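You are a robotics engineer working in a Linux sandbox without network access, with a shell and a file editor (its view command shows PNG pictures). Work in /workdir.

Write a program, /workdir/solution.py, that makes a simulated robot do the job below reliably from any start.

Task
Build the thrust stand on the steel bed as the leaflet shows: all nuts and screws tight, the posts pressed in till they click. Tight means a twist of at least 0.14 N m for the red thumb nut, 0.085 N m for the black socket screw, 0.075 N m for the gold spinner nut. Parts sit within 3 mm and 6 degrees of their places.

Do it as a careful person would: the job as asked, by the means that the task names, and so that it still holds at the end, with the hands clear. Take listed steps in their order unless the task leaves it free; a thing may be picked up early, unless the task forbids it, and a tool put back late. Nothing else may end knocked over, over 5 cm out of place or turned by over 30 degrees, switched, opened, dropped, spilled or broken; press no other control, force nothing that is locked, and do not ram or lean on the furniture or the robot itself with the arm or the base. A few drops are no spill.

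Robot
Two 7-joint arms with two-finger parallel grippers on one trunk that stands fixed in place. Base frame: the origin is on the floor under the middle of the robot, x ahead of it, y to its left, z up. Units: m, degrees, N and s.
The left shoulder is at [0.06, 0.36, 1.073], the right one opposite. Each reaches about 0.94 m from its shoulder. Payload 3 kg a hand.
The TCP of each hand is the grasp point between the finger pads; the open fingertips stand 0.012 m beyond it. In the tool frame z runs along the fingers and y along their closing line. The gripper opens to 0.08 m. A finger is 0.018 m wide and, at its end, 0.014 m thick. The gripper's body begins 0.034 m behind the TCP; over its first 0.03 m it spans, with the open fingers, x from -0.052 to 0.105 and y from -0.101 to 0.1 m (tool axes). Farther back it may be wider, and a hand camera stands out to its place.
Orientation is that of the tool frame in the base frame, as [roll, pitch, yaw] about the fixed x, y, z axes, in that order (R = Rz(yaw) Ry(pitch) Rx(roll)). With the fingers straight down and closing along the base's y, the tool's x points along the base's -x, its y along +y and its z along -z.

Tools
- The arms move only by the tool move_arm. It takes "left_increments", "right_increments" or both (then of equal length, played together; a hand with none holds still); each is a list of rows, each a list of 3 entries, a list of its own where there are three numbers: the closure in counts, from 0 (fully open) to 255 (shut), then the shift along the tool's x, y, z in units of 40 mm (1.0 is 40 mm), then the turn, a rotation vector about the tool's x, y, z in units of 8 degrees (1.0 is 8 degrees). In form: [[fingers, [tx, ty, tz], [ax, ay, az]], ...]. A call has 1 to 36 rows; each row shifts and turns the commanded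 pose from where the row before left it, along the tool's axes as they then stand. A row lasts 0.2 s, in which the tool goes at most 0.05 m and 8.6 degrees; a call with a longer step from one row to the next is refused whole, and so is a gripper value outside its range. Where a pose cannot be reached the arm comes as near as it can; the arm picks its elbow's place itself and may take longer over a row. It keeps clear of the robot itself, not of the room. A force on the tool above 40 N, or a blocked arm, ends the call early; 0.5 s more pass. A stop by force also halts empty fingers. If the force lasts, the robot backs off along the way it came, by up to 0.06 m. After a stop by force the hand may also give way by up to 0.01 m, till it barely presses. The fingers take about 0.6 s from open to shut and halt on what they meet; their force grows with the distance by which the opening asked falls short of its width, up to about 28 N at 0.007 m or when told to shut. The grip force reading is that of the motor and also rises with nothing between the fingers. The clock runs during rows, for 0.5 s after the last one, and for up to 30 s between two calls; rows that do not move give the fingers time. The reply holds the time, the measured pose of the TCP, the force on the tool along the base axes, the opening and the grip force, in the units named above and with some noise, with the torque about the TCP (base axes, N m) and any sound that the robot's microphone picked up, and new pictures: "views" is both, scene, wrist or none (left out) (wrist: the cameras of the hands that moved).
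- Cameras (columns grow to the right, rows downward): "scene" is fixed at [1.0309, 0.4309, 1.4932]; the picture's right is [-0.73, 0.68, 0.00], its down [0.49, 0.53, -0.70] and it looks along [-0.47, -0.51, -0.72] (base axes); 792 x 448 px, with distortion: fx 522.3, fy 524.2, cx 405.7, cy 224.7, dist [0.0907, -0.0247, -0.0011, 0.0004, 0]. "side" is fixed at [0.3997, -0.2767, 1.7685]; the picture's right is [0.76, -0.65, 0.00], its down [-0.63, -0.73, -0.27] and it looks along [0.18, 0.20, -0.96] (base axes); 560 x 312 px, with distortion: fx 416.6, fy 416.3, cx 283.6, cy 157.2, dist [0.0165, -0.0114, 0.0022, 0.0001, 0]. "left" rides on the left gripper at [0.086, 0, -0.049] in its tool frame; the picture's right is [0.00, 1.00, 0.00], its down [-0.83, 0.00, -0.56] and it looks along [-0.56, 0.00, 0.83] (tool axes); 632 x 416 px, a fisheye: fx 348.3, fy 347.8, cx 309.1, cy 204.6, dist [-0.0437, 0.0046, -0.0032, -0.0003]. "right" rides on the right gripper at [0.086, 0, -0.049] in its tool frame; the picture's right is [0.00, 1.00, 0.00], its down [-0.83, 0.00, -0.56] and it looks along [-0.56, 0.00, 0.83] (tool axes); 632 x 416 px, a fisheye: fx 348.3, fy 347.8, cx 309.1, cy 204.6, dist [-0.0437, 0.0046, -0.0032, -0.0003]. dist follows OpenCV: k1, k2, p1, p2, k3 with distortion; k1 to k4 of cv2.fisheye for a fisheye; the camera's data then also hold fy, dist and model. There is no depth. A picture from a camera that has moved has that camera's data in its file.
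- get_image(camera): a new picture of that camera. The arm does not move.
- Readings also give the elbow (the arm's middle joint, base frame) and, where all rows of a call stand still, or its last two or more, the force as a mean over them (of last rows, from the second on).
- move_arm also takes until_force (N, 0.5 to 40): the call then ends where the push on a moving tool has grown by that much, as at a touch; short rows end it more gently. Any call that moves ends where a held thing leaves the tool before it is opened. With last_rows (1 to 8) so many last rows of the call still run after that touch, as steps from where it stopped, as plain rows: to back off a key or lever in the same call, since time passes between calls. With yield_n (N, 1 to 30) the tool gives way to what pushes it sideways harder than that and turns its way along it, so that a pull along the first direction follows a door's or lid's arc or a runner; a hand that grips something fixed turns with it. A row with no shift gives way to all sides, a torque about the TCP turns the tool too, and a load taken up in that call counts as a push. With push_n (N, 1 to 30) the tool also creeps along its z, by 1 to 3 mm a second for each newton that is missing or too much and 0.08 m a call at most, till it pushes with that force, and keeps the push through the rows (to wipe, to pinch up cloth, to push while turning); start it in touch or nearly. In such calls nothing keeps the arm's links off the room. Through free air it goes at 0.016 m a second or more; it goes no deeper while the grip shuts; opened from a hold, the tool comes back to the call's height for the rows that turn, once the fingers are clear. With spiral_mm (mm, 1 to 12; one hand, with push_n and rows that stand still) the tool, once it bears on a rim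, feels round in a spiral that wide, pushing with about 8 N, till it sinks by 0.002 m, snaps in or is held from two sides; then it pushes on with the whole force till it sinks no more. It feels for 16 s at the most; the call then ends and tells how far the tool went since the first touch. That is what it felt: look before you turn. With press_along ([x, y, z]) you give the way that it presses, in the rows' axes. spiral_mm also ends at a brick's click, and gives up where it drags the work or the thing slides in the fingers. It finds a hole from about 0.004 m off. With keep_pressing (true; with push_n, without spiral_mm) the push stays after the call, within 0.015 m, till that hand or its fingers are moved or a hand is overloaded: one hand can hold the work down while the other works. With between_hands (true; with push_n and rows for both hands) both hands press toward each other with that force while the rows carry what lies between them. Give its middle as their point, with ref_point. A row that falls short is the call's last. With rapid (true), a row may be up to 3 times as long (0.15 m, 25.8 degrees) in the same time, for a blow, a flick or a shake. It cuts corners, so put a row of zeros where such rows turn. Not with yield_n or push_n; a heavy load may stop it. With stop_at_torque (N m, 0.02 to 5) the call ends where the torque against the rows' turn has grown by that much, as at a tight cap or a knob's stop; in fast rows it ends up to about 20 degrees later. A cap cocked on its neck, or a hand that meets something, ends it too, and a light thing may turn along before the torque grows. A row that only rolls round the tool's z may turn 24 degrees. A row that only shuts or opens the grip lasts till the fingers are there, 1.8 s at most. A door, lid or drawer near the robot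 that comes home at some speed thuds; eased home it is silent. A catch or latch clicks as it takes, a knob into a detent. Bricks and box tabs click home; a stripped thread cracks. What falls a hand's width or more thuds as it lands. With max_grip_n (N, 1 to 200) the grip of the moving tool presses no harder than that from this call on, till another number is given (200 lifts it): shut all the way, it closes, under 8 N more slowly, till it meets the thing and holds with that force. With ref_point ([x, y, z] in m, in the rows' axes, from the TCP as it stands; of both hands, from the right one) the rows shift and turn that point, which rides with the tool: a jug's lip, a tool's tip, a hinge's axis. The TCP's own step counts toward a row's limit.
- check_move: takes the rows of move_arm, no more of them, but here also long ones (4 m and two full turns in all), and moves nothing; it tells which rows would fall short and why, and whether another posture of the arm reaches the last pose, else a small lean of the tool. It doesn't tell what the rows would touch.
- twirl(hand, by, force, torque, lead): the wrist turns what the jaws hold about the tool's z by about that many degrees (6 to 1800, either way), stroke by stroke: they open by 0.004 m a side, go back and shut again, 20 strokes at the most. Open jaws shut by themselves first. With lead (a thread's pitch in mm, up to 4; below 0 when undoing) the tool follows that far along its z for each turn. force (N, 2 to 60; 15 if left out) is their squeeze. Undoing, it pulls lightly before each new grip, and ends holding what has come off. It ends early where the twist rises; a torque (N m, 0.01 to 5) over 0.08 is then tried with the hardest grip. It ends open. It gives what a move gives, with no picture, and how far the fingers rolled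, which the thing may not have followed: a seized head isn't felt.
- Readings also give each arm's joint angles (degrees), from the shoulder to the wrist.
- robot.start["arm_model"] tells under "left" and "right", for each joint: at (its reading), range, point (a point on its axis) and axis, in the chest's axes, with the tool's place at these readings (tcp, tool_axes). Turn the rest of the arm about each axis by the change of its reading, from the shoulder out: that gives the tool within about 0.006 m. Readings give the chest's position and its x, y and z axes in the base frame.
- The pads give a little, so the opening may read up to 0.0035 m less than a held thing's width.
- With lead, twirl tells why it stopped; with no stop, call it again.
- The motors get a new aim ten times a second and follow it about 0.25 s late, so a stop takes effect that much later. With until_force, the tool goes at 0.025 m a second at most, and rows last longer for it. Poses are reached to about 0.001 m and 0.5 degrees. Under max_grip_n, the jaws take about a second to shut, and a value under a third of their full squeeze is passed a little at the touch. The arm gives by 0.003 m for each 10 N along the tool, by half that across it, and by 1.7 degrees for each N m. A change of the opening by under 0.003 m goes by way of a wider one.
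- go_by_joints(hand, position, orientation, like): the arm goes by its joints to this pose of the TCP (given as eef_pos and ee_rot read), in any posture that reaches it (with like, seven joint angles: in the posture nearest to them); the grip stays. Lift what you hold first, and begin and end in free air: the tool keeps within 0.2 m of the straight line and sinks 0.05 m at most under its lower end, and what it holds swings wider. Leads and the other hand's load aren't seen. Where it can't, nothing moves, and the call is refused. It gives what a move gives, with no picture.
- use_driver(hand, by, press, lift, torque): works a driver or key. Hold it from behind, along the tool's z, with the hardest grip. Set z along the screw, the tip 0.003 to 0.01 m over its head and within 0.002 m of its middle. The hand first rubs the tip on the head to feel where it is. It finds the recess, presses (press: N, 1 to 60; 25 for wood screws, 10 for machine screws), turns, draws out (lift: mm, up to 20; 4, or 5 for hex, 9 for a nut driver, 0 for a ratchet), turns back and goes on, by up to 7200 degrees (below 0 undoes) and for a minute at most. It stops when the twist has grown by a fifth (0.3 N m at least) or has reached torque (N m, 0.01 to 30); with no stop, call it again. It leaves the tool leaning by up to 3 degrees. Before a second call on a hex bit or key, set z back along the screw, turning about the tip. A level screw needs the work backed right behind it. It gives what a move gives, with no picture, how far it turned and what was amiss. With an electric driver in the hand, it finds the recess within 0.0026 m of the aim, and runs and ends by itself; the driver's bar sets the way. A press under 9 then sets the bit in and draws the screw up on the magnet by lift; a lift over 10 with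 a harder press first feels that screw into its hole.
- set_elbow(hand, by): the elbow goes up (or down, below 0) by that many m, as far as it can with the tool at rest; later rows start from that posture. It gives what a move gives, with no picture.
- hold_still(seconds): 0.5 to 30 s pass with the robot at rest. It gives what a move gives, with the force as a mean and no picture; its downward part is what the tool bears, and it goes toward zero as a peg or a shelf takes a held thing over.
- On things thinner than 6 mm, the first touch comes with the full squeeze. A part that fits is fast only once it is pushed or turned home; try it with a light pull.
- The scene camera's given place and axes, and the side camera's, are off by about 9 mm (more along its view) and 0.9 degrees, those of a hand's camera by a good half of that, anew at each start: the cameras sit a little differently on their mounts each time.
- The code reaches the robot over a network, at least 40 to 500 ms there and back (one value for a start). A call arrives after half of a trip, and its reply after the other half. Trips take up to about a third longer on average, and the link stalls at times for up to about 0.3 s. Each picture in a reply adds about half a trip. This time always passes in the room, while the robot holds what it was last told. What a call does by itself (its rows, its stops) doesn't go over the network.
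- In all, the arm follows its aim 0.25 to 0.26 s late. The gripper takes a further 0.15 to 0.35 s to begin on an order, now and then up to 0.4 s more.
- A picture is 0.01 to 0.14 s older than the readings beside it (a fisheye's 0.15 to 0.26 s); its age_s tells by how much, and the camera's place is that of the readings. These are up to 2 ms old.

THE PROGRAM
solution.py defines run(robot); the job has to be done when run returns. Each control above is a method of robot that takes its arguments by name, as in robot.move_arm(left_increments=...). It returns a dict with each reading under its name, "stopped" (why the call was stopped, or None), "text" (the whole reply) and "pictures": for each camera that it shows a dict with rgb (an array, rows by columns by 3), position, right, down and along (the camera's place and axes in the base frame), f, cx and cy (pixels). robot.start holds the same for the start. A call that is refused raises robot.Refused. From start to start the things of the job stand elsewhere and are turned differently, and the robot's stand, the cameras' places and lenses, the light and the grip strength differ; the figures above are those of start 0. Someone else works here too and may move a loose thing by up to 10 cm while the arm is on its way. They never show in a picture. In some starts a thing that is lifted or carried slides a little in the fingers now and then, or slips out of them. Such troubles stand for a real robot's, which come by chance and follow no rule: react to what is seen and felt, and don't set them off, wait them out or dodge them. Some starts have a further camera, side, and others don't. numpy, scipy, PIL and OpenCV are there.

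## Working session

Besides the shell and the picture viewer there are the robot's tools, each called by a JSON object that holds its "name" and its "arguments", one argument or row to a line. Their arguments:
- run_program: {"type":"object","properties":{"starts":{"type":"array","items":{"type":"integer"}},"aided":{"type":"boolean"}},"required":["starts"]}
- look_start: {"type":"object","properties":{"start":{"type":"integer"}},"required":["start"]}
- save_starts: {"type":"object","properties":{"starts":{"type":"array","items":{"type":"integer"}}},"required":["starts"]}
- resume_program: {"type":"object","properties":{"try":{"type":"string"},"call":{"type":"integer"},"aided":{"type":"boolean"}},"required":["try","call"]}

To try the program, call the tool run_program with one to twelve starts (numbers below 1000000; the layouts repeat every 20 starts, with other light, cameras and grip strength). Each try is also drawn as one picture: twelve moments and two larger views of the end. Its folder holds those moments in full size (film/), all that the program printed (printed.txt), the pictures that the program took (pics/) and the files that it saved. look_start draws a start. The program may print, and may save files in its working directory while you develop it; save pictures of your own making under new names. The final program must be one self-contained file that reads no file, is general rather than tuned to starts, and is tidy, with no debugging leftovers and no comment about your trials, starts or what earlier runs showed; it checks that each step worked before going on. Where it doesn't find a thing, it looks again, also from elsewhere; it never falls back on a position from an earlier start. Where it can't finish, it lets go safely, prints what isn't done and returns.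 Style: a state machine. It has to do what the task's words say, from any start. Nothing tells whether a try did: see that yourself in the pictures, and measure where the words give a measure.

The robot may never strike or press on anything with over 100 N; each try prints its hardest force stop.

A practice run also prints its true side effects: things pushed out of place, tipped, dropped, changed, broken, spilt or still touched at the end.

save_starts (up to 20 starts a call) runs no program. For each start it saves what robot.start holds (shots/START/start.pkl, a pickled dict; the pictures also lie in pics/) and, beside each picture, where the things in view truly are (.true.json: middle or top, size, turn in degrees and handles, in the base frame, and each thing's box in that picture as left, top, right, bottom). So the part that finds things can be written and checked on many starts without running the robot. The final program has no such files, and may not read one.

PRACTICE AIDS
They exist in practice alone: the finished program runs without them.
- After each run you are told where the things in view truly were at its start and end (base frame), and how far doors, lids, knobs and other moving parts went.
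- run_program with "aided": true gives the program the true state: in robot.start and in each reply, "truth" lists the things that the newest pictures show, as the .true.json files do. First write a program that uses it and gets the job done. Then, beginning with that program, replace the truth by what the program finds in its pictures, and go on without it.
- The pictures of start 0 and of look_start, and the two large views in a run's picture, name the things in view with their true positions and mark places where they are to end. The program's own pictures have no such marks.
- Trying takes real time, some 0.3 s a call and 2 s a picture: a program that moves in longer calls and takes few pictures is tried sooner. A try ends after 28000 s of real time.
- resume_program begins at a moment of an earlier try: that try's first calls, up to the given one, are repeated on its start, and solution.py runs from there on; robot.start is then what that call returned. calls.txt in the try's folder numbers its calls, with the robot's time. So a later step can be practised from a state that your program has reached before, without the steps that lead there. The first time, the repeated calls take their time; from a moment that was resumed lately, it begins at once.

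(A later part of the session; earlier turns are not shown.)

```bash
cd /workdir/dev; cat p5_bench.py; cat p4_arm.py
```

```text
# --------------------------------------------------------------------------
# The bench: what is known to stand where
# --------------------------------------------------------------------------

USUAL_BENCH_HEIGHT = 0.74
TALLEST_THING = 0.28
MAT_TO_WALL = 45 * MM
SURE_MERIT, FAIR_MERIT, LEAST_MERIT = 0.5, 0.42, 0.3


class Relief:
    """How high things stand over each spot of the bench, with margins from tight to wide round them."""
    CELL = 1.5 * MM
    CORNER = np.array([0.05, -0.95])
    SIZE = np.array([800, 1100])
    TIGHT, SNUG, FAIR, WIDE = range(4)

    def __init__(self, things, floor):
        heights = np.full(self.SIZE, floor, np.float32)
        for thing in things:
            for corners, planes in thing.kind.shape.solids:
                self._add_solid(heights, apply(thing.pose, corners), planes @ inverse(thing.pose))
        self.layers = [cv2.dilate(heights, cv2.getStructuringElement(cv2.MORPH_ELLIPSE, (size, size)))
                       for size in (3, 5, 7, 19)]

    def cells(self, points):
        return np.clip(np.rint((points[..., :2] - self.CORNER) / self.CELL).astype(int), 0, self.SIZE - 1)

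    def _add_solid(self, heights, corners, planes):
        cells = self.cells(corners)
        window = tuple(slice(low, high + 1) for low, high in zip(cells.min(0), cells.max(0)))
        spots = np.moveaxis(np.mgrid[window], 0, -1) * self.CELL + self.CORNER
        rise = np.where(np.abs(planes[:, 2]) < 1e-9, 1e-9, planes[:, 2])
        limits = -(spots @ planes[:, :2].T + planes[:, 3]) / rise
        top, bottom = limits[..., rise > 0].min(-1), limits[..., rise < 0].max(-1)
        heights[window] = np.where(top > bottom, np.maximum(heights[window], top), heights[window])

    def headroom(self, points, margin):
        """How far each row of points stays above the relief."""
        cells = self.cells(points)
        return (points[..., 2] - self.layers[margin][cells[..., 0], cells[..., 1]]).min(-1)

    def room_round(self, spots, height):
        """How far each spot lies from anything that stands higher than a height."""
        room = cv2.distanceTransform(np.uint8(self.layers[self.TIGHT] < height), cv2.DIST_L2, 5) * self.CELL
        cells = self.cells(spots)
        return room[cells[..., 0], cells[..., 1]]


class Bench:
    """The things on the bench, its mat, and the wall on its right.
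    snags are tool poses at which something has lately gone wrong."""

    def __init__(self):
        self.height = USUAL_BENCH_HEIGHT
        self.unseen_height = TALLEST_THING
        self.mat = None
        self.things = []
        self.snags = []
        self._reliefs = {}

    def add(self, name, pose=None):
        self.things.append(Thing(KINDS[name], pose))
        return self.things[-1]

    def named(self, name):
        return [thing for thing in self.things if thing.kind.name == name]

    def known(self, skip=None):
        return [thing for thing in self.things if thing.pose is not None and thing is not skip]

    def blockers(self, skip=None):
        return [(thing.kind.shape, thing.pose) for thing in self.known(skip)]

    def relief(self, skip=None):
        floor = self.height + self.unseen_height
        state = floor, *(thing.pose.tobytes() for thing in self.known(skip))
        if state not in self._reliefs:
            self._reliefs = dict(list(self._reliefs.items())[-1:])
            self._reliefs[state] = Relief(self.known(skip), floor)
        return self._reliefs[state]

    def wall_gap(self, points):
        """How far each row of points stays from the wall."""
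        wall = -1.0 if self.mat is None else self.mat[1][0] - MAT_TO_WALL
        return points[..., 1].min(-1) - wall

    def overlap(self, shape, pose, skip=None):
        """How deep a shape at a pose would stand in the bench or the known things.
        The bed's studs don't count, as they may pass through its holes."""
        depths = [0.0, apply(pose, shape.corners)[:, 2].min() - self.height]
        for thing in self.known(skip):
            other = BED_WITHOUT_STUDS if thing.kind.shape is BED else thing.kind.shape
            apart = np.linalg.norm(thing.centre - apply(pose, shape.centre))
            if apart < shape.radius + other.radius:
                between = inverse(thing.pose) @ pose
                depths.append(apart - 9 * MM)
                depths.append(other.depth(apply(between, shape.probes)).min())
                depths.append(shape.depth(apply(inverse(between), other.probes)).min())
                depths.append(other.depth(apply(between, shape.solids[0][0].mean(0)[None]))[0])
        return -min(depths)

    def gaps(self, points, skip=None):
        """How far each row of points stays from the known things."""
        gaps = [thing.kind.shape.depth(apply(inverse(thing.pose), points.reshape(-1, 3))) for thing in self.known(skip)]
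        return np.min(gaps, 0).reshape(points.shape[:-1]).min(-1)

    def track(self, base, views, held=()):
        """Corrects the place of the bed or of a holder, and so of all that stands on it."""
        blockers, corners = self.blockers(base) + list(held), base.kind.shape.corners
        near, far = (settle_on(base.kind, base.pose, views, blockers, span) for span in (2, 12))
        score, pose = far if far[0] > near[0] + 0.05 else near
        if score > LEAST_MERIT and np.abs(apply(pose, corners) - apply(base.pose, corners)).max() > 0.6 * MM:
            back = inverse(base.pose)
            for thing in self.known():
                spot = (back @ thing.pose)[:2, 3]
                if (corners.min(0)[:2] < spot).all() and (spot < corners.max(0)[:2]).all():
                    thing.pose = pose @ back @ thing.pose

    def area(self):
        """Where things may lie: on the mat or next to it."""
        (front, back), (right, left) = self.mat
        return (front - 15 * MM, back + 15 * MM), (right - 30 * MM, left + 0.12)

    def find_mat(self, views):
        top = TopView(views, area_round(self.named("bed")[0].centre, 0.34, 0.46), self.height, 2 * MM)
        green = cv2.morphologyEx(np.uint8(top.paint("green") > 0.5), cv2.MORPH_OPEN, np.ones((7, 7)))
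        xs, ys = top.xs[green.sum(0) > 40], top.ys[green.sum(1) > 40]
        if len(xs) < 50 or len(ys) < 50:
            raise Trouble("the mat is not in sight")
        self.mat = (xs[0], xs[-1]), (ys[0], ys[-1])

    def detect(self, kind, views, area, support=0.0, fall=(0, 0), count=5):
        """Where a thing that is not known yet may lie, on a support of the given
        height: (merit, pose) pairs, best first."""
        shape = kind.shape
        rest = raised(resting(shape, *fall), self.height + support)
        if fall == (0, 0):
            level, period = rest[2, 3] + kind.level * MM, kind.period
        else:
            heights, period = apply(rest, shape.points)[:, 2], 360 * (fall != (0, 180))
            level = np.percentile(heights, 70 if np.ptp(heights) < 0.15 else 100)
        stride = np.clip(math.degrees(5 * MM / shape.radius), 5, 20)
        yaws = np.linspace(0, period, max(1, round(period / stride)), endpoint=False)
        if kind.name == "leaflet":
            yaws, period = np.arange(-30, 31, 2.5), 0

        def both_ways(spot):
            frame = upright_frame(shape, spot)
            return [spot, frame @ turn("z", 180) @ inverse(frame) @ spot][:1 + (period == 360)]

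        def has_room(spot):
            return min(self.overlap(shape, pose) for pose in both_ways(spot)) < 4 * MM

        found, blockers = [], self.blockers()
        spots = likely_spots(shape, rest, level, yaws, views, area, 8 * count)
        for spot in itertools.islice(filter(has_room, spots), count):
            seeing = nearest_views(apply(spot, shape.centre), views) or views
            for pose in both_ways(spot):
                if self.overlap(shape, pose) < 4 * MM:
                    score, pose = settle_on(kind, pose, seeing, blockers, max(4, shape.radius / MM / 12))
                    if self.overlap(shape, pose) < 2 * MM:
                        found.append((score * min(1, 0.3 + share_in_sight(shape, pose, seeing, blockers)), pose))
        return sorted(found, key=lambda fit: -fit[0])

    def fit_propped(self, kind, pose, views):
        """Fits a thing that may lean any way. Its merit is docked for
        that freedom, and more so with nothing near for it to lean on."""
        shape, blockers = kind.shape, self.blockers()
        views = nearest_views(apply(pose, shape.centre), views) or views
        lean = min(10.0, 0.5 / shape.radius)
        best = 0.0, pose
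        for _ in range(5):
            score, pose = fit_within(shape, pose, views, blockers, shape.centre,
                                     spread(3, 3, 5, lean, lean, lean), spread(3, 3, 5, 10, 10, 10))
            score *= min(1, 0.3 + share_in_sight(shape, pose, views, blockers))
            if score < best[0] + 0.01 or self.overlap(shape, pose) > 3 * MM:
                break
            best = score, pose
        score, pose = best
        return score - (0.08 if self.gaps(apply(pose, shape.probes)) < 8 * MM else 0.2), pose


def area_round(point, half_x, half_y=None):
    half_y = half_y or half_x
    return (point[0] - half_x, point[0] + half_x), (point[1] - half_y, point[1] + half_y)


def common_area(first, second):
    """What two areas share, or None."""
    shared = [(max(a[0], b[0]), min(a[1], b[1])) for a, b in zip(first, second)]
    return shared if all(low < high for low, high in shared) else None


# --------------------------------------------------------------------------
# The arms
# --------------------------------------------------------------------------

ROW_SHIFT, ROW_TURN, MOST_ROWS = 40 * MM, 8.0, 36
SHUT = 255
LIGHT_TOUCH = 3.0
ARM_SPLAY = 0.19  # how far the tool strays outward as the arm gives under a push


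class Trouble(Exception):
    """Something did not go as it should."""


class Dropped(Trouble):
    """The held thing has left the fingers."""


class ArmModel:
    """Kinematics of one arm, from the joint axes that the robot reports."""

    def __init__(self, start, side):
        model = start["arm_model"][side]
        chest = np.array(start["chest position"], float)
        self.at = np.radians(model["at"])
        self.limits = np.radians(model["range"])
        self.points = np.array(model["point"], float) + chest
        self.axes = unit(model["axis"])
        self.tool = shift(*(np.array(model["tcp"]) + chest))
        self.tool[:3, :3] = Rotation.from_matrix(np.array(model["tool_axes"]).T).as_matrix()
        self.sense = float(np.sign(self.axes[0, 2]))

    def forward(self, joints):
        """Tool poses, joint points and joint axes for rows of joint angles."""
        pose = np.tile(np.eye(4), (len(joints), 1, 1))
        points, axes = [], []
        for point, axis, angle in zip(self.points, self.axes, (joints - self.at).T):
            points.append(pose[:, :3, :3] @ point + pose[:, :3, 3])
            axes.append(pose[:, :3, :3] @ axis)
            step = np.tile(np.eye(4), (len(joints), 1, 1))
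            step[:, :3, :3] = Rotation.from_rotvec(angle[:, None] * axis).as_matrix()
            step[:, :3, 3] = point - step[:, :3, :3] @ point
            pose = pose @ step
        return pose @ self.tool, np.stack(points, 1), np.stack(axes, 1)

    def _approach(self, joints, poses, free):
        """Turns the free joints by as little as brings the tool to the poses; also tells if it gets there."""
        joints = joints.copy()
        for _ in range(20):
            tool, points, axes = self.forward(joints)
            twist = Rotation.from_matrix(poses[:, :3, :3] @ tool[:, :3, :3].transpose(0, 2, 1)).as_rotvec()
            miss = np.hstack([poses[:, :3, 3] - tool[:, :3, 3], 0.2 * twist])
            if np.abs(miss).max() < 1e-4:
                break
            slope = np.concatenate([np.cross(axes, tool[:, None, :3, 3] - points), 0.2 * axes], -1)[:, free]
            normal = slope.transpose(0, 2, 1) @ slope + 1e-5 * np.eye(6)
            step = (slope @ np.linalg.solve(normal, miss[..., None]))[..., 0]
            joints[:, free] += step / np.maximum(1, np.abs(step).max(1, keepdims=True) / 0.4)
        return joints, np.abs(miss).max(1) < 5e-4

    def room(self, joints):
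        """How many degrees the joints stay inside their limits; a nearly
        straight elbow or wrist is as bad as a limit."""
        room = np.degrees(np.minimum(joints - self.limits[:, 0], self.limits[:, 1] - joints))
        room[..., 3] = np.minimum(room[..., 3], np.degrees(joints[..., 3]) - 28)
        room[..., 5] = np.minimum(room[..., 5], np.degrees(joints[..., 5]) - 5)
        return room.min(-1)

    def solve(self, poses, swivel=0.0):
        """Joint angles for each pose, with the elbow upright or swivelled by
        so many degrees, and their room (below 0: out of reach)."""
        poses = np.asarray(poses)
        ahead = poses[:, :3, 3] - 0.3 * poses[:, :3, 2] - self.points[0]
        bearing = np.arctan2(ahead[:, 1], ahead[:, 0])
        yaw = np.arctan2(-poses[:, 0, 1], poses[:, 1, 1])
        joints = np.tile(np.radians([0.0, 25.0, 0.0, 125.0, 0.0, 40.0, 0.0]), (len(poses), 1))
        joints[:, 2], joints[:, 6] = np.radians(swivel), self.sense * (bearing - yaw)
        joints[:, 0] = self.sense * bearing - joints[:, 2]
        joints, reached = self._approach(joints, poses, [0, 1, 3, 4, 5, 6])
        middle = self.limits.mean(1)
        joints = middle + wrap(joints - middle, 2 * math.pi)
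        return joints, np.where(reached, self.room(joints), -1.0)

    def trace(self, joints, way):
        """The joint angles (poses, rows, 7) that the arm picks for itself along a way, from rows of angles."""
        passed = []
        for pose in way:
            joints, _ = self._approach(joints, pose[None], slice(None))
            passed.append(joints)
        return np.array(passed)

    def links(self, joints):
        """Points (rows, balls, points, 3) on balls that enclose the arm's links."""
        _, points, axes = self.forward(joints)
        elbow, wrist = points[:, 3], points[:, 4]
        balls = [(points[:, 2], 0.065), ((points[:, 0] + points[:, 2]) / 2, 0.065),
                 (elbow + 0.055 * axes[:, 3], 0.056), (elbow - 0.055 * axes[:, 3], 0.056),
                 (0.7 * elbow + 0.3 * wrist, 0.075), (0.35 * elbow + 0.65 * wrist, 0.06),
                 (wrist, 0.049), (wrist + 0.07 * axes[:, 5], 0.056)]
        outward = unit([way for way in itertools.product((-1, 0, 1), (-1, 0, 1), (-1, 0)) if any(way)])
        return np.stack([centre[:, None] + radius * outward for centre, radius in balls], 1)


class Hand:
    """One arm with its gripper and camera.

    pose is the measured pose of the tool and aim the commanded one. While the
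    hand holds a thing, its load, hold is that thing's pose in the tool frame.
    clicks counts the catches heard to snap in, less those heard to pop out."""

    def __init__(self, robot, side):
        self.robot, self.side = robot, side
        self.arm = ArmModel(robot.start, side)
        self.mount = np.eye(4)
        self.closure = 0
        self.load = self.hold = self.grasp = None
        self.clicks = 0
        self._read(robot.start)
        self.aim = self.pose

    def _read(self, reply):
        self.pose = shift(*reply[f"{self.side}_eef_pos"])
        self.pose[:3, :3] = Rotation.from_euler("xyz", reply[f"{self.side}_ee_rot"], degrees=True).as_matrix()
        self.joints = np.radians(reply[f"{self.side}_joint angles"])
        self.opening = reply[f"{self.side}_gripper_width"]
        self.stop = reply["stopped"] or ""
        heard = "".join(line for line in reply["text"].splitlines() if line.startswith("heard"))
        self.clicks += heard.count("snap") - heard.count("pop")

    def _call(self, control, keeps_aim=True, **arguments):
        try:
            reply = control(**arguments)
        except self.robot.Refused as refusal:
            self.aim = self.pose
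            raise Trouble(f"a move was refused: {refusal}") from refusal
        self._read(reply)
        if self.stop or not keeps_aim:
            self.aim = self.pose
        if self.load and ("left the tool" in self.stop or self.opening < 2 * MM):
            raise Dropped(f"the {self.load.kind.name} has slipped out of the fingers")
        return reply

    def _play(self, rows, **options):
        return self._call(self.robot.move_arm, **{f"{self.side}_increments": rows}, **options)

    def _rows_to(self, goal, stride):
        twist = pose_twist(inverse(self.aim) @ goal)
        count = max(1, math.ceil(np.linalg.norm(twist[:3]) / stride),
                    math.ceil(math.degrees(np.linalg.norm(twist[3:])) / ROW_TURN))
        step, spin = twist[:3] / count, twist[3:] / count
        self.aim = goal
        return [[self.closure, (Rotation.from_rotvec(-index * spin).apply(step) / ROW_SHIFT).tolist(),
                 (np.degrees(spin) / ROW_TURN).tolist()] for index in range(count)]

    def _still_rows(self, count=1):
        return [[self.closure, [0, 0, 0], [0, 0, 0]]] * count

    def follow(self, poses, stride=ROW_SHIFT):
        """Goes through free air, in straight lines from pose to pose."""
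        rows = [row for pose in poses for row in self._rows_to(pose, stride)]
        for first in range(0, len(rows), MOST_ROWS):
            self._play(rows[first:first + MOST_ROWS])
            if self.stop:
                raise Trouble(f"the {self.side} arm was stopped on its way: {self.stop}")

    def rise(self, height):
        self.follow([raised(self.aim, height)], 20 * MM)
        self.aim = self.pose

    def ease_to(self, goal, most_force):
        """Goes slowly in a straight line, unless that takes too much force; tells whether it got there."""
        self._play(self._rows_to(goal, 5 * MM), keeps_aim=False, until_force=most_force)
        return not self.stop

    def lower(self, depth, force=LIGHT_TOUCH, stride=4 * MM):
        """Goes straight down till it bears on something; tells whether it does.
        A touch counts once a second try gets no farther."""
        start, touched_at = self.aim, np.inf
        while True:
            self._play(self._rows_to(raised(start, -depth), max(stride, depth / 30)), until_force=force)
            if "row's line" in self.stop:
                self.aim = raised(start, self.pose[2, 3] - start[2, 3])
            if not self.stop or touched_at - self.pose[2, 3] < MM:
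                return bool(self.stop)
            touched_at = self.pose[2, 3]

    def push_down(self, force, inward=0.0, **options):
        """Pushes with a force; the push may slant toward the shoulder."""
        way = inward * unit((self.arm.points[0] - self.pose[:3, 3]) * (1, 1, 0)) - UP
        self._play(self._still_rows(4), keeps_aim=False, push_n=force,
                   press_along=(self.pose[:3, :3].T @ unit(way)).tolist(), **options)

    def home_in(self, goal, point=(0, 0, 0)):
        """Takes out what the arm misses a pose by, at a point of the tool frame."""
        for _ in range(4):
            about = shift(*apply(self.pose, point))
            miss = pose_twist(inverse(about) @ goal @ inverse(self.pose) @ about)
            if np.hypot(*miss[:2]) < 0.3 * MM and abs(miss[2]) < MM and np.degrees(np.abs(miss[3:]).max()) < 0.45:
                break
            self.follow([about @ twist_pose(0.75 * miss) @ inverse(about) @ self.aim])

    def take_posture(self, pose, joints):
        """Goes to a pose by the joints; the tool may swing wide on the way."""
        angles = Rotation.from_matrix(pose[:3, :3]).as_euler("xyz", degrees=True)
        self._call(self.robot.go_by_joints, hand=self.side, position=pose[:3, 3].tolist(),
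                   orientation=angles.tolist(), like=np.degrees(joints).tolist())
        self.aim = self.pose if self.stop else pose

    def ask_opening(self, width):
        self.closure = int(np.clip(round(SHUT * (1 - width / FULL_OPENING)), 0, SHUT))

    def set_opening(self, width):
        self.ask_opening(width)
        self._play(self._still_rows())

    def let_go(self, width):
        self.load = None
        self.set_opening(width)

    def look(self):
        reply = self._play(self._still_rows(), views="wrist")
        return View(reply["pictures"][self.side], self.mount, self.pose, self.opening)

    def twirl(self, degrees, lead, torque):
        """Turns what is between the fingers; tells by how much."""
        reply = self._call(self.robot.twirl, keeps_aim=False, hand=self.side, by=degrees, force=30,
                           lead=math.copysign(lead, degrees), torque=torque)
        self.ask_opening(self.opening)
        return reply["fingers rolled"]

    def work_driver(self, degrees, torque):
        """Turns a screw with the held driver; tells by how much."""
        return self._call(self.robot.use_driver, keeps_aim=False, hand=self.side, by=degrees,
                          press=10, lift=5, torque=torque).get("turned", 0.0)
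```

```bash
cd /workdir/dev; cat p2_shapes.py
```

```text
# --------------------------------------------------------------------------
# Shapes: unions of convex solids, drawn in millimetres
# --------------------------------------------------------------------------

def box(x, y, z):
    return np.array([[a, b, c] for a in x for b in y for c in z], float)


def circle(radius, x=0.0, y=0.0, z=0.0, sides=24):
    angles = np.linspace(0, 2 * math.pi, sides, endpoint=False)
    return np.stack([x + radius * np.cos(angles), y + radius * np.sin(angles), z + 0 * angles], 1)


def lathe(*profile, x=0.0, y=0.0, sides=24):
    """Solid of revolution through the given (radius, height) pairs."""
    return np.vstack([circle(radius, x, y, z, sides) for radius, z in profile])


def rod(radius, z, x=0.0, y=0.0, sides=24):
    return lathe((radius, z[0]), (radius, z[1]), x=x, y=y, sides=sides)


def slab(x, y, z, corner):
    """Level rectangle with rounded corners."""
    return np.vstack([circle(corner, a, b, z, 20) for a in (x[0] + corner, x[1] - corner)
                      for b in (y[0] + corner, y[1] - corner)])


def panel(x, y, z):
    return box(x, y, [z])[[0, 1, 3, 2]]


def cut_up(start, end, spacing):
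    count = max(1, round(np.linalg.norm(end - start) / spacing))
    return start + (np.arange(count)[:, None] + 0.5) / count * (end - start)


class Shape:
    """Convex solids, each with its paint, and marks (holes, labels) on top faces.

    It holds points along all edges, each with its direction and the normals of
    the two faces that meet there, and points spread over the painted faces."""

    def __init__(self, solids, marks=(), spacing=2.0):
        hulls = [ConvexHull(corners * MM) for _, corners in solids]
        self.corners = np.vstack([hull.points[hull.vertices] for hull in hulls])
        planes = [np.unique(hull.equations.round(6), axis=0) for hull in hulls]
        self.solids = [(hull.points, faces) for hull, faces in zip(hulls, planes)]
        self.planes = np.vstack(planes)
        self.first_planes = np.cumsum([0] + [len(p) for p in planes[:-1]])
        self.centre = (self.corners.min(0) + self.corners.max(0)) / 2
        self.radius = np.linalg.norm(self.corners - self.centre, axis=1).max()
        self.height = self.corners[:, 2].max()
        self._trace_edges(hulls, marks, spacing * MM)
        self._spread_skin(hulls, [paint for paint, _ in solids], marks, 1.5 * spacing * MM)
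        outermost = np.vstack([self.corners, self.points])
        self.probes = outermost[np.unique(np.round(outermost / (4 * MM)), axis=0, return_index=True)[1]]
        self.cloud = np.vstack([self.corners, self.points[self.sharp], self.skin])

    def depth(self, points):
        """How far each point lies outside the shape (below 0: inside)."""
        beyond = points @ self.planes[:, :3].T + self.planes[:, 3]
        return np.maximum.reduceat(beyond, self.first_planes, axis=1).min(1)

    def shades(self, points, eye):
        """Which of the points the shape hides from an eye."""
        beyond = points @ self.planes[:, :3].T + self.planes[:, 3] + 0.1 * MM
        rate = (eye - points) @ self.planes[:, :3].T + 1e-12
        crossing = -beyond / rate
        enter = np.maximum.reduceat(np.where(rate < 0, crossing, 0), self.first_planes, axis=1)
        leave = np.minimum.reduceat(np.where(rate > 0, crossing, 1), self.first_planes, axis=1)
        return (np.maximum(enter, 0) < np.minimum(leave, 1)).any(1)

    def _trace_edges(self, hulls, marks, spacing):
        rows = []
        for hull in hulls:
            for face, (corners, others) in enumerate(zip(hull.simplices, hull.neighbors)):
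                for skipped, other in enumerate(others):
                    normals = hull.equations[[face, other], :3]
                    if other > face and normals[0] @ normals[1] < 0.9999:
                        start, end = hull.points[np.delete(corners, skipped)]
                        rows += [(point, unit(end - start), *normals)
                                 for point in cut_up(start, end, spacing)]
        rows = np.array(rows)
        points, first, second = rows[:, 0], rows[:, 2], rows[:, 3]
        cosine = (first * second).sum(1, keepdims=True)
        free = np.ones(len(rows), bool)
        for face, other in ((first, second), (second, first)):
            onward = unit(other - cosine * face)
            free &= (cosine[:, 0] > 0.7) | (self.depth(points + 0.5 * MM * (onward - face)) > 0)
        rows = list(rows[free & (self.depth(points) > -0.05 * MM)])
        solid_count = len(rows)
        for _, line in marks:
            for start, end in zip(line * MM, np.roll(line, -1, 0) * MM):
                rows += [(point, unit(end - start), UP, UP) for point in cut_up(start, end, spacing)]
        rows = np.array(rows)
        self.points, self.along, self.faces = rows[:, 0], rows[:, 1], rows[:, 2:]
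        self.marked = np.arange(len(rows)) >= solid_count
        self.sharp = self.marked | ((rows[:, 2] * rows[:, 3]).sum(1) < 0.7)

    def _spread_skin(self, hulls, paints, marks, spacing):
        dice = np.random.default_rng(0)
        points, normals, names = [], [], []
        for hull, paint in zip(hulls, paints):
            corners = hull.points[hull.simplices]
            areas = np.linalg.norm(np.cross(*(corners[:, 1:] - corners[:, :1]).swapaxes(0, 1)), axis=1)
            picks = dice.choice(len(areas), int(hull.area / spacing ** 2) + 1, p=areas / areas.sum())
            points.append((dice.dirichlet([1, 1, 1], len(picks))[..., None] * corners[picks]).sum(1))
            normals.append(hull.equations[picks, :3])
            names += [paint or ""] * len(picks)
        points, normals, names = np.vstack(points), np.vstack(normals), np.array(names, "U8")
        for paint, line in marks:
            inside = (np.abs(points / MM - line.mean(0)) < np.ptp(line, axis=0) / 2 + 0.01).all(1)
            names[inside] = paint or ""
        bare = self.depth(points + 0.2 * MM * normals) > 0
        self.skin, self.skin_normals, self.paints = points[bare], normals[bare], names[bare]


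STUDS = (-82.0, -129.0)
SCREW_HOLES = (24.0, -24.0)
GUARD_RADIUS = 79.0
GUARD_SPOTS = circle(GUARD_RADIUS, sides=3)[:, :2]
RACK_HOLES = (-45.0, 0.0, 45.0)


def blade(side):
    stations = ((6, -3.5, 4), (16, -5.7, 5.5), (28, -7.8, 6.8), (35, -8.3, 6.3), (42, -8.6, 4.8),
                (50, -8.9, 2.8), (56, -8.6, 0.4), (61, -7.6, -2.8), (63.3, -6.5, -4.8))
    return np.array([[side * x, side * y, z] for x, *edges in stations for y in edges for z in (4, 5)])


def ring_wall(index, pieces=36):
    ends = [index, (index + 1) % pieces]
    return np.vstack([circle(r, z=z, sides=pieces)[ends] for r in (69.2, 73.6) for z in (0, 16)])


# The bed's lower edges are lost in its shadow; drawn set back, they count as hidden.
PLATE = "steel", np.vstack([slab((-151.5, 91.5), (-80, 80), 0, 8), slab((-136, 76), (-65, 65), -10, 8)])
BED = Shape([PLATE, (None, rod(4.5, (0, 9), sides=12))] + [(None, rod(3, (0, 46), x, sides=12)) for x in STUDS],
            [(None, circle(4.1, x, y)) for x, y in GUARD_SPOTS], spacing=6)
BED_WITHOUT_STUDS = Shape([PLATE], spacing=6)
SPACER = Shape([("brass", box((-35.5, 35.5), (-12, 12), (0, 12)))],
               [(None, circle(3.3, x, z=12, sides=16)) for x in (-23.5, 23.5)])
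CELL = Shape([("silver", box((-141, 34), (-12, 12), (0, 22))), (None, rod(2.5, (22, 26.5), sides=12))],
             [("rose", panel((-119, -92), (-8, 8), 22))]
             + [(None, circle(3.3, x, z=22, sides=16)) for x in STUDS]
             + [(None, circle(3.0, x, z=22, sides=16)) for x in SCREW_HOLES], spacing=3)
THUMB_NUT = Shape([("red", lathe((8.3, 0), (9.8, 3.5), (9.8, 14)))], [(None, circle(3.2, z=14, sides=16))])
MOTOR = Shape([("black", box((-33, 33), (-16, 16), (8, 14))),
               ("black", box((-33, 33), (-16, -12.7), (0, 8))), ("black", box((-33, 33), (12.7, 16), (0, 8))),
               ("black", rod(14, (14, 30))), (None, rod(14, (30, 32))), (None, rod(2.5, (32, 48), sides=12))],
              [(None, circle(14, z=32))])
SCREW = Shape([("black", lathe((2, 0), (3, 1.3), (3, 12), sides=16)),
               ("black", lathe((5, 12), (5, 17.4), (4.3, 18), sides=16))], spacing=1.5)
DRIVER = Shape([(None, rod(2.85, (0, 62), sides=12)),
                ("blue", lathe((8, 61.4), (12.85, 67), (12.85, 134.2), (12.4, 138.4), sides=6)),
                (None, lathe((10.8, 138.4), (10.8, 142), (9.8, 143)))], spacing=3)
PROPELLER = Shape([("pink", rod(6.75, (0, 9))), ("pink", blade(1)), ("pink", blade(-1))],
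                  [(None, circle(2.6, z=9, sides=12))])
SPINNER = Shape([("brass", lathe((7.95, 0), (7.9, 8), (7.2, 13), (4.5, 18), (0.8, 22)))])
POST = Shape([(None, lathe((2.5, 0), (4, 2), (4, 8), sides=16)), (None, rod(8, (8, 10))),
              (None, lathe((6.45, 10), (6.45, 63), (6, 63.5))),
              (None, lathe((3, 63.5), (3, 73.5), (1.2, 75.5), sides=16))])
RING = Shape([("orange", ring_wall(index)) for index in range(36)]
             + [("orange", rod(8, (0, 16), x, y)) for x, y in GUARD_SPOTS],
             [(None, circle(3.4, x, y, 16, 16)) for x, y in GUARD_SPOTS], spacing=5)
RACK = Shape([("wood", box((-62.5, 62.5), (-15, 15), (0, 14)))], spacing=3)
DRIVER_STAND = Shape([("wood", box((-19.4, 19.4), (-17, 17), (0, 44))),
                      ("wood", box((-112, -19.4), (-17, 17), (0, 14)))],
                     [(None, circle(3, x, z=14, sides=12)) for x in (-92, -50)], spacing=3)
PROPELLER_STAND = Shape([("wood", box((-22, 22), (-16, 16), (0, 5))), (None, rod(4, (5, 13), sides=12))],
                        spacing=3)
LEAFLET = Shape([("white", np.vstack([box((0, 4), (-210, 210), [5]), box((152, 156), (-210, 210), [265])])),
                 (None, np.vstack([box((10, 190), (-205, 205), [0]), box([154], (-205, 205), [255])]))],
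                spacing=12)


HAND = Shape([(None, corners) for corners in (
    box((-22, 22), (-104, 104), (-60, -34)), box((-30, 30), (-104, 104), (-110, -60)),
    box((-30, 30), (-92, 92), (-152, -110)), rod(45, (-160, -100), sides=12), rod(52, (-260, -160), sides=12),
    box((-53, -20), (-18, 18), (-84, -39)), box((20, 80), (-9, 9), (-98, -68)),
    box((74, 114), (-18, 18), (-84, -46)))], spacing=4.5)
CAMERA_ON_TOOL = np.array([0.086, 0.0, -0.049])
CAMERA_SIGHT = unit([-0.56, 0.0, 0.83])
FULL_OPENING = 80 * MM
FINGERTIP_BEYOND = 12 * MM


@functools.lru_cache(maxsize=None)
def finger_shape(opening_mm):
    inner = opening_mm / 2
    sections = ((9, 14, (-6, 12)), (10.5, 21, (-18, -6)), (10.5, 27, (-34, -18)))
    return Shape([(None, box((-half, half), (side * inner, side * (inner + thick)), z))
                  for half, thick, z in sections for side in (1, -1)], spacing=2.5)


def fingers(opening):
    return finger_shape(round(opening / MM))


@dataclass(eq=False)
class Kind:
    """A sort of thing. Lengths are in millimetres, in the shape's own frame.

    rests maps the (roll, pitch) of each way it can lie, the nearest to upright
    first, to the lean in degrees from which it still settles that way."""
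    name: str
    shape: Shape
    level: float         # height of the outline that shows from above
    period: float = 0.0  # it looks the same after such a turn; 0: round
    grips: tuple = ()    # sets of grips, the best first
    rests: dict = None

    @property
    def propped_rests(self):
        """(roll, pitch) of the ways it can lie with one side up on something."""
        steps = range(-30, 31, 15)
        tilts = itertools.product(steps if self.period else [0], steps)
        return [(roll + aside, pitch + along) for aside, along in tilts if 0 < math.hypot(aside, along) < 35
                for roll, pitch in self.rests if not (pitch and self.period)]

    def leans_from_rests(self, ups):
        """Angles (..., rests) between directions of the shape and those that point up in its rests."""
        twins = np.array([turn("z", yaw) for yaw in np.arange(0, 360, self.period or 5)])
        rest_ups = apply_each(twins, np.array([resting(self.shape, *rest)[2, :3] for rest in self.rests]))
        return np.degrees(np.arccos(np.clip(np.einsum("...k,trk->...tr", ups, rest_ups).max(-2), -1, 1)))


def resting(shape, roll=0.0, pitch=0.0):
    """Pose of a shape that lies, so turned, on the plane z = 0 with its middle over the origin."""
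    pose = turn("y", pitch) @ turn("x", roll)
    x, y, _ = apply(pose, shape.centre)
    return shift(-x, -y, -apply(pose, shape.corners)[:, 2].min()) @ pose


def grips(width, lines, *points):
    """A set of grips: the width between the pads, and pairs of a point between them and their closing line."""
    return width * MM, [(np.array(point) * MM, line) for point in points for line in lines]


BY_X, BY_Y, BY_Z = np.eye(3)[:, None]
ANY_SIDE = circle(1, sides=48)[:24]
HEX_FACES = ANY_SIDE[4::8]
WALL_GRIPS = 4.5 * MM, [((71.4 * line + 11 * UP) * MM, line)
                        for index, line in enumerate(circle(1)) if 1 < index % 8 < 7]
KINDS = {kind.name: kind for kind in (
    Kind("bed", BED, 0, 360),
    Kind("leaflet", LEAFLET, 5, 360),
    Kind("rack", RACK, 14, 180),
    Kind("driver stand", DRIVER_STAND, 14, 360),
    Kind("propeller stand", PROPELLER_STAND, 5, 180),
    Kind("spacer", SPACER, 12, 180,
         (grips(24, BY_Y, (0, 0, 10)), grips(71, BY_X, (0, 0, 10)), grips(12, BY_Z, (0, 0, 6)),
          grips(24, BY_Y, (-22, 0, 10), (22, 0, 10)), grips(12, BY_Z, (-22, 0, 6), (22, 0, 6))),
         {(0, 0): 36, (90, 0): 10}),
    Kind("load cell", CELL, 22, 360,
         (grips(24, BY_Y, (-53.5, 0, 11)), grips(22, BY_Z, (-53.5, 0, 11)),
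          grips(24, BY_Y, (-84, 0, 11), (-23, 0, 11)), grips(22, BY_Z, (-84, 0, 11), (-23, 0, 11))),
         {(0, 0): 10, (0, 90): 3, (0, -90): 3, (90, 0): 10, (-90, 0): 10, (180, 0): 10}),
    Kind("thumb nut", THUMB_NUT, 14, 0,
         (grips(20, ANY_SIDE, (0, 0, 10)), grips(20, ANY_SIDE, (0, 0, 5)), grips(14, BY_Z, (0, 0, 7))),
         {(0, 0): 31, (0, 90): 26, (0, 180): 20}),
    Kind("motor", MOTOR, 14, 180,
         (grips(32, BY_Y, (0, 0, 12)), grips(66, BY_X, (0, 0, 12)), grips(28, ANY_SIDE, (0, 0, 26))),
         {(0, 0): 38, (96, 0): 25, (128, 17): 10, (128, -17): 10, (0, 132): 10}),
    Kind("screw", SCREW, 17, 0,
         (grips(10, ANY_SIDE, (0, 0, 17)), grips(10, ANY_SIDE, (0, 0, 14)), grips(18, BY_Z, (0, 0, 9))),
         {(0, 0): 3, (0, 81): 55, (0, 180): 10}),
    Kind("driver", DRIVER, 143, 60,
         (grips(23, HEX_FACES, (0, 0, 113)), grips(23, HEX_FACES, (0, 0, 85))),
         {(90, 0): 35}),
    Kind("propeller", PROPELLER, 5, 180,
         (grips(13.5, BY_Y, (0, 0, 8.5)), grips(13.5, BY_Y, (0, 0, 2))),
         {(0, 0): 76, (180, 0): 20, (90, 0): 1}),
    Kind("spinner nut", SPINNER, 12, 0,
         (grips(16, ANY_SIDE, (0, 0, 9.5)), grips(22, BY_Z, (0, 0, 11))),
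         {(0, 0): 28, (0, 92): 20}),
    Kind("post", POST, 63, 0,
         (*(grips(13, ANY_SIDE, (0, 0, height)) for height in (47, 57, 28)), grips(75, BY_Z, (0, 0, 37.75))),
         {(0, 92): 20, (0, 0): 1}),
    Kind("guard ring", RING, 16, 120, (WALL_GRIPS,), {(0, 0): 10}),
)}


@dataclass(eq=False)
class Thing:
    """A thing on the bench; its pose is None while it is in a hand or lost."""
    kind: Kind
    pose: np.ndarray = None
    last_pose: np.ndarray = None

    @property
    def centre(self):
        return apply(self.pose, self.kind.shape.centre)
```

```bash
cd /workdir/dev; cat pl.py; cat t83.py; cat t80.py; cat tail.py; cat ed.py; cat lib.py; ls /workdir/runs | tail -40; cat hook_c.py
```

```text
# plain-run pictures
from lib import *
import json,sys
def plain(run):
    V=[]
    for f in sorted(glob.glob('/workdir/runs/%s/pics/*_right.png'%run)):
        d=json.load(open(f[:-3]+'json')); d['rgb']=cv2.imread(f)[...,::-1]
        v=View(d,np.eye(4),np.eye(4),0.08); v.n=int(os.path.basename(f).split('_')[0]); V.append(v)
        cam=np.eye(4); cam[:3,:3]=np.array([[0,1,0],[-CAMERA_SIGHT[2],0,CAMERA_SIGHT[0]],CAMERA_SIGHT]).T; cam[:3,3]=CAMERA_ON_TOOL
        v.tool=v.given@inverse(cam)
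    return V
def label(im,t):
    im=im.copy(); cv2.putText(im,str(t),(3,14),0,.45,(255,255,0),1,cv2.LINE_AA); return im
if __name__=='__main__':
    run=sys.argv[1]; V=plain(run)
    if len(sys.argv)==2:
        for v in V: print(v.n,ps(v.tool@turn('y',180)),end='; ')
    else:
        pt=np.array(eval(sys.argv[2]))/1e3; half=float(sys.argv[3])/1e3; a,b=map(int,sys.argv[4:6]); far=float(sys.argv[6]) if len(sys.argv)>6 else 0.3
        S=[v for v in V if a<=v.n<=b and v.holds(v.project(pt[None]))[0] and np.linalg.norm(v.pose[:3,3]-pt)<far][:24]
        mosaic([label(crop(v,pt,half*348/np.linalg.norm(v.pose[:3,3]-pt),size=260,gamma=.5),v.n) for v in S],6 if len(S)>12 else 4,'a.png'); print([v.n for v in S])
from pl import *
V=plain(sys.argv[1]); ns=list(map(int,sys.argv[2].split(',')))
mosaic([label((255*(cv2.resize(byn(V,n).rgb,(395,260),interpolation=cv2.INTER_AREA)/255).clip(0,1)**.7).astype(np.uint8),n) for n in ns],4,'a.png')
# in-hand fits: old vs with swing
from lib import *
import sys
NM={'spacer':'block','load cell':'cell','thumb nut':'thumb','spinner nut':'spinner'}
OR={'block':(0,0,6),'cell':(-53.5,0,13.25),'thumb':(0,0,7),'motor':(0,0,24),'screw':(0,0,9),'driver':(0,0,71.5),'propeller':(0,0,4.5),'spinner':(0,0,11),'post':(0,0,38),'guard ring':(0,0,8)}
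def err(name,P,truth):
    n=NM.get(name,name); c=apply(P,np.array(OR[n])*MM); T=[t for t in truth if n in t['name'] and 'stand' not in t['name']]
    if not T: return None
    cen=lambda t:np.array(t['centre'])-(apply(turn('z',t['yaw']),(6.75*MM,0,0)) if n=='guard ring' else 0)
    t=min(T,key=lambda t:np.linalg.norm(cen(t)-c)); k=KINDS[name]
    return np.append((c-cen(t))*1e3,wrap(yaw_of(P)-t['yaw'],k.period) if k.period else 0)
def new(shape, pose, view, contact):
    line = view.tool[:3, 1]
    frame = shift(*apply(view.tool, contact))
    frame[:3, :3] = np.stack([unit(np.cross(line, UP)), line, unit(UP - line[2] * line)], 1)
    sw = search(shape, pose, [view], frame, spread(1.5, 0, 1.5, 0, 0, 6))
    sw = refine(shape, sw, [view], frame, spread(1, 0.3, 1, 0.3, 1, 3))
    return merit(shape, sw, [view]), sw
for run in sys.argv[2:]:
    for v in loadp(run):
        if v.load and v.load[0] in sys.argv[1].split(','):
            name,hold,contact=v.load; sh=KINDS[name].shape; P=v.tool@hold
            a=fit_in_fingers(sh,P,v,contact); b=new(sh,P,v,contact)
            print(run,v.n,v.tag[:5],name,'old %.2f'%a[0],err(name,a[1],v.truth),'swung %.2f'%b[0],err(name,b[1],v.truth),'<<' if b[0]>a[0] else '',flush=True)

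# ---- development logging
import sys as _sys, traceback as _tb
PICS=[]; CUR={'b':None,'state':'','truth':[]}
_NM={'spacer':'block','load cell':'cell','thumb nut':'thumb','spinner nut':'spinner'}
_OR={'block':(0,0,6),'cell':(-53.5,0,13.25),'thumb':(0,0,7),'motor':(0,0,24),'screw':(0,0,9),'driver':(0,0,71.5),'propeller':(0,0,4.5),'spinner':(0,0,11),'post':(0,0,38),'guard ring':(6.75,0,8),'bed':(-30,0,18)}
def say(*a):
    CUR['f'].write(' '.join(str(x) for x in a)+'\n'); CUR['f'].flush()
def _ps(P): return 'None' if P is None else '(%.1f,%.1f,%.1f y%.1f l%.1f)'%(*(P[:3,3]*1e3),yaw_of(P),lean_of(P))
def _err(shape,P):
    k=[k for k in KINDS.values() if k.shape is shape]
    if not k or P is None: return ''
    n=_NM.get(k[0].name,k[0].name)
    if n not in _OR: return k[0].name
    c=apply(P,np.array(_OR[n] if n!='guard ring' else (0,0,8))*MM)
    T=[t for t in CUR['truth'] if n in t['name']]
    if not T: return n
    def cen(t): return np.array(t['centre'])-(apply(turn('z',t['yaw']),(6.75*MM,0,0)) if n=='guard ring' else 0)
    t=min(T,key=lambda t:np.linalg.norm(cen(t)-c))
    return '%s err(%.1f,%.1f,%.1f) yaw%.1f truelean%d'%(n,*((c-cen(t))*1e3),wrap(yaw_of(P)-t['yaw'],k[0].period) if k[0].period else 0,t['tilt'])
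def _wrap_look():
    old=Hand.look
    def look(s):
        v=old(s); rep=s.robot.last; CUR['truth']=rep.get('truth') or []
        pic=dict(rep['pictures'][s.side]); pic['rgb']=cv2.imencode('.png',np.asarray(pic['rgb']))[1]
        b=CUR['b']
        _pk.dump(dict(n=s.robot._n,tag='%s %s'%(CUR['state'],b.step.part if b.step else ''),pic=pic,pose=s.pose.copy(),w=s.opening,truth=CUR['truth'],mount=s.mount.copy(),
            things=[(t.kind.name,t.pose) for t in b.bench.things],load=(s.load.kind.name,s.hold,s.grasp.contact) if s.load else None,height=b.bench.height),CUR['p']); CUR['p'].flush()
        return v
    Hand.look=look
    g=globals()
    oldf=g['fit_in_fingers']
    def fif(shape,pose,view,contact):
        sc,P=oldf(shape,pose,view,contact); d=pose_twist(inverse(pose)@P)
        say('    #%d in hand %.2f moved(%.1f,%.1f,%.1f) turned %.1f'%(CUR['r']._n,sc,*((apply(P,shape.centre)-apply(pose,shape.centre))*1e3),angle_between(P,pose)),_err(shape,P)); return sc,P
    g['fit_in_fingers']=fif
    olds=g['settle_on']
    def so(kind,pose,views,bl,span):
        sc,P=olds(kind,pose,views,bl,span)
        if _sys._getframe(1).f_code.co_name!='detect': say('    #%d settle %.2f'%(CUR['r']._n,sc),_ps(P),_err(kind.shape,P))
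        return sc,P
    g['settle_on']=so
    oldp=g['plan_grasp']
    def pg(bench,hand,thing,*a,**k):
        t=_t.process_time(); G=oldp(bench,hand,thing,*a,**k)
        say('    grasp',None if G is None else '%s tool%s contact%s open%.0f'%(hand.side,_ps(thing.pose@inverse(G.approach)@turn('y',180))+(' roll%.0f'%angle_between(G.hold,G.approach)),(G.contact*1e3).round(1),G.opening*1e3),'cpu%.1f'%(_t.process_time()-t)); return G
    g['plan_grasp']=pg
    oldv=g['plan_shove']
    def pv(*a):
        S=oldv(*a); say('    shove',S and (_ps(S[0]@turn('y',180)),_ps(S[1]@turn('y',180)))); return S
    g['plan_shove']=pv
    oldw=Builder.propeller_swing
    def sw(s,views):
        a=oldw(s,views); say('    swing %.1f'%a,_err(PROPELLER,s.seated[PROPELLER_STEP].pose)); return a
    Builder.propeller_swing=sw
    oldh=Builder.fit_in_holder
    def fh(s,kind,pose,views,skip=None):
        sc,P=oldh(s,kind,pose,views,skip)
        if skip is not None and _sys._getframe(1).f_code.co_name!='propeller_swing': say('    #%d holder %.2f'%(CUR['r']._n,sc),_ps(P),'rel',_ps(inverse(s.place(s.step))@P) if CUR['state']!='grip' else '',_err(kind.shape,P))
        return sc,P
    Builder.fit_in_holder=fh
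    oldc=Builder.candidates
    def cand(s,kind,views,area,*a,**k):
        F=oldc(s,kind,views,area,*a,**k); say('    #%d candidates'%CUR['r']._n,*['%.2f%s'%(sc,_ps(P)) for sc,P in F[:3]]); return F
    Builder.candidates=cand
    olde=Builder.examine
    def ex(s,thing,pose):
        P=olde(s,thing,pose); say('    #%d examine'%CUR['r']._n,_ps(P),_err(thing.kind.shape,P)); return P
    Builder.examine=ex
    for st in State:
        if st is State.DONE: continue
        def mk(name,fn):
            def w(s):
                CUR['state']=name; r=CUR['r']
                say('#%d t%.0f cpu%.0f %s %s sb%.1f'%(r._n,r.last['clock'],_t.process_time()-CUR['t0'],name.upper(),s.step.part if s.step else '',s.setbacks))
                try: out=fn(s)
                except Trouble as e: say('  !! #%d'%r._n,type(e).__name__,e); raise
                except Exception: say('  !! FAULT',_tb.format_exc()); raise
                if name=='survey':
                    say('    mount',(pose_twist(s.right.mount)*[1e3,1e3,1e3,57.3,57.3,57.3]).round(2),'mat',np.round(s.bench.mat,3).tolist())
                    for t in s.bench.things: say('     ',t.kind.name,_ps(t.pose))
                if CUR.get('hook'): out=CUR['hook'](s,name,out) or out
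                return out
            return w
        setattr(Builder,st.name.lower(),mk(st.name.lower(),getattr(Builder,st.name.lower())))
_wrap_look()
def run(robot):
    CUR['f']=open('out.txt','w'); CUR['p']=open('pics.pk','wb'); CUR['t0']=_t.process_time()
    CUR['r']=r=Tap(robot); r.last=robot.start
    CUR['b']=b=Builder(r)
    try: b.run()
    except Exception: say(_tb.format_exc()); print('CRASH',_tb.format_exc()[-400:])
    say('END t%.0f cpu%.0f'%(r.last['clock'],_t.process_time()-CUR['t0']))
def sub(f,a,b,n=1):
    s=open(f).read(); assert s.count(a)==n,(f,a,s.count(a))
    open(f,'w').write(s.replace(a,b))
def between(f,a,b,new):
    s=open(f).read(); i=s.index(a); j=s.index(b,i); assert s.count(a)==1,(f,a)
    open(f,'w').write(s[:i]+new+s[j:])
# dev: loads the parts of the program into this namespace + helpers
import glob,os,pickle,time
_d=os.path.dirname(os.path.abspath(__file__))
for _f in sorted(glob.glob(_d+'/p[0-9]*.py')): exec(compile(open(_f).read(),_f,'exec'))
from sheet import sheet
np.set_printoptions(precision=2,suppress=True,linewidth=200)
def load(run,cam='right'):
    L=[l for l in pickle.load(open(glob.glob('/workdir/runs/%s/log.pkl'%run)[0],'rb')) if l['cam']==cam and l['tag']]
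    m=np.eye(4); V=[]
    for l in L:
        v=View(l['pic'],m,l['pose'],l['w']); v.tag=l['tag']; v.truth=l['truth'] or []; V.append(v)
    return V
def overlay(items,view,size=330,pad=14,gamma=0.75,blockers=(),dots=True):
    ls=[Outline(s,p,view,blockers) for s,p in items]
    px=np.vstack([l.pixels for l in ls])
    if not len(px): return np.zeros((size,size,3),np.uint8)
    c=(px.min(0)+px.max(0))/2; h=np.ptp(px,axis=0).max()/2+pad; k=size/2/h
    A=np.array([[k,0,size/2-k*c[0]],[0,k,size/2-k*c[1]]])
    im=cv2.warpAffine(view.rgb,A,(size,size),flags=cv2.INTER_CUBIC); im=(255*np.clip(im/255.,0,1)**gamma).astype(np.uint8)
    if dots:
      for p in px@A[:,:2].T+A[:,2]: cv2.circle(im,tuple(np.round(p*16).astype(int).tolist()),12,(255,255,0),-1,cv2.LINE_AA,4)
    return im
def show_twist(T): t=pose_twist(T); return np.append(t[:3]*1e3,np.degrees(t[3:]))
ORIGIN={'block':(0,0,6),'cell':(-53.5,0,13.25),'thumb':(0,0,7),'motor':(0,0,24),'screw':(0,0,9),'driver':(0,0,71.5),'propeller':(0,0,4.5),'spinner':(0,0,11),'post':(0,0,38),'guard ring':(6.75,0,8),'bed':(-30,0,18)}
def true_poses(truth,name):
    return [flat(*t['centre'],t['yaw'])@shift(*(-np.array(ORIGIN[name])*MM)) for t in truth if name in t['name']]
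def loadc(run,s):
    V=load('%s_start%d'%(run,s)); m,P=pickle.load(open(_d+'/cal%d.pk'%s,'rb')); V[0].mount[:]=m; return V,P
SH={'block':SPACER,'cell':CELL,'thumb':THUMB_NUT,'motor':MOTOR,'screw':SCREW,'driver':DRIVER,'propeller':PROPELLER,'spinner':SPINNER,'post':POST,'guard ring':RING}
def loadp(run):
    f=open('/workdir/runs/%s/pics.pk'%run,'rb'); V=[]
    while True:
        try: d=pickle.load(f)
        except Exception: break
        d['pic']['rgb']=cv2.imdecode(d['pic']['rgb'],1)
        v=View(d['pic'],d['mount'],d['pose'],d['w']); v.__dict__.update({k:d[k] for k in ('n','tag','truth','things','load','height')}); V.append(v)
    for v in V: v.mount=V[-1].mount
    return V
def bench_of(v,skip=()):
    W=Bench(); W.height=v.height; W.unseen_height=0
    for n,p in v.things:
        if n not in skip: W.add(n,p)
    return W
def mosaic(ims,cols,name):
    ims=list(ims); ims+=[np.zeros_like(ims[0])]*(-len(ims)%cols)
    cv2.imwrite('/workdir/v/'+name,np.vstack([np.hstack(ims[i:i+cols]) for i in range(0,len(ims),cols)])[...,::-1])
def crop(v,pt,half,size=400,gamma=.6):
    c=v.project(np.array(pt)); k=size/2/half; A=np.array([[k,0,size/2-k*c[0]],[0,k,size/2-k*c[1]]])
    return (255*np.clip(cv2.warpAffine(v.rgb,A,(size,size),flags=cv2.INTER_CUBIC)/255.,0,1)**gamma).astype(np.uint8)
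def byn(V,n): return [v for v in V if v.n==n][0]
def ps(P): return 'None' if P is None else '(%.1f,%.1f,%.1f y%.1f l%.1f)'%(*(P[:3,3]*1e3),yaw_of(P),lean_of(P))
018_start40
018_start45
018_start50
018_start57
019_start58
019_start61
019_start62
019_start63
019_start64
019_start65
019_start66
019_start67
019_start68
019_start69
019_start73
019_start74
020_start58
020_start63
020_start66
020_start70
020_start72
020_start75
020_start77
020_start78
020_start79
020_start81
020_start82
020_start83
021_start200
021_start201
021_start202
021_start203
021_start204
021_start205
021_start206
021_start209
021_start210
021_start211
021_start213
021_start214
# dev only: practice scenarios by start number (58 63 66: parts fall on their way; 81-83: parts left beside the cell)
import os as _os,re as _re
_m=_re.search(r'start(\d+)',_os.getcwd()); _S=int(_m.group(1)) if _m else 0
_R=np.random.default_rng(_S)
_LEFT={'load cell':2,'thumb nut':1,'spacer':1} if _S in(58,63,66) else {}
_BESIDE={81:['propeller','post'],82:['screw','spinner nut'],83:['thumb nut','propeller']}.get(_S,[])
_ST={'fake':_S in(81,82,83)}
def _hook(b,name,out):
    if _t.process_time()-CUR['t0']>1000 or CUR['r'].last['clock']>3300: say('CUT'); return State.DONE
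    if name=='survey':
        if _S in(58,63,66): b.agenda=b.agenda[:3]
        if _S in(81,82,83):
            keep=['spacer','load cell','thumb nut','motor','propeller','spinner nut','post','guard ring']
            b.agenda=[s for s in b.agenda if s.part in keep or (s.part in _BESIDE and s is next(x for x in LEAFLET_STEPS if x.part==s.part))]
    if out is State.INSPECT and _S in(58,63,66): return State.DONE
    if out is State.INSPECT and _ST['fake']:
        _ST['fake']=False; a={81:-35,82:12,83:70}[_S]; b.propeller_swing=lambda v:a
        try: b.align()
        except Trouble as e: say('fake align',e)
        del b.propeller_swing; b.setbacks=0
    if out is State.CARRY and name=='grip' and b.step.part in _BESIDE:
        _BESIDE.remove(b.step.part); h=b.hand; sh=b.thing.kind.shape; cell=b.bench.named('load cell')[0].pose
        flat_=b.step.part=='propeller'; side=1 if _S!=82 else -1
        spot=apply(cell,(-0.05 if not flat_ else -0.075,side*(0.026 if flat_ else 0.025),0.095))
        T=[pointing_down(spot,yaw_of(cell)+y+(0 if flat_ else 90),0 if flat_ else t) for y in(0,180) for t in(12,-12)]
        i=easiest(b.bench,h,T,h.opening); travel(b.bench,h,T[i or 0]); h.lower(0.075 if b.step.part!='post' else 0.04); h.rise(3*MM)
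        b.lose(h.load,h.pose@h.hold); h.let_go(h.opening+0.006); h.rise(0.08); say('  LEFT BESIDE THE CELL',b.step.part)
        return State.RECOVER
CUR['hook']=_hook
_of=Hand.follow
def _follow(s,poses,stride=ROW_SHIFT):
    n=s.load.kind.name if s.load else None
    if _LEFT.get(n,0)>0 and CUR['state'] in('carry','drive') and len(poses)>3 and distance(s.aim,poses[-1])>0.05 and _sys._getframe(2).f_code.co_name!='put_aside':
        _LEFT[n]-=1
        rows=[row for pose in poses for row in s._rows_to(pose,stride)][:MOST_ROWS]
        k=int(_R.integers(1,len(rows))); wide=int(255*(1-(s.opening+0.008)/0.08))
        rows=rows[:k]+[[max(0,wide),r[1],r[2]] for r in rows[k:k+3]]
        s._play(rows,keeps_aim=False); s._play([[max(0,wide),[0,0,0],[0,0,0]]]*2,keeps_aim=False); s.closure=max(0,wide)
        say('  INJECTED drop of',n,'row',k)
        raise Dropped('injected drop of the %s'%n)
    return _of(s,poses,stride)
Hand.follow=_follow
```

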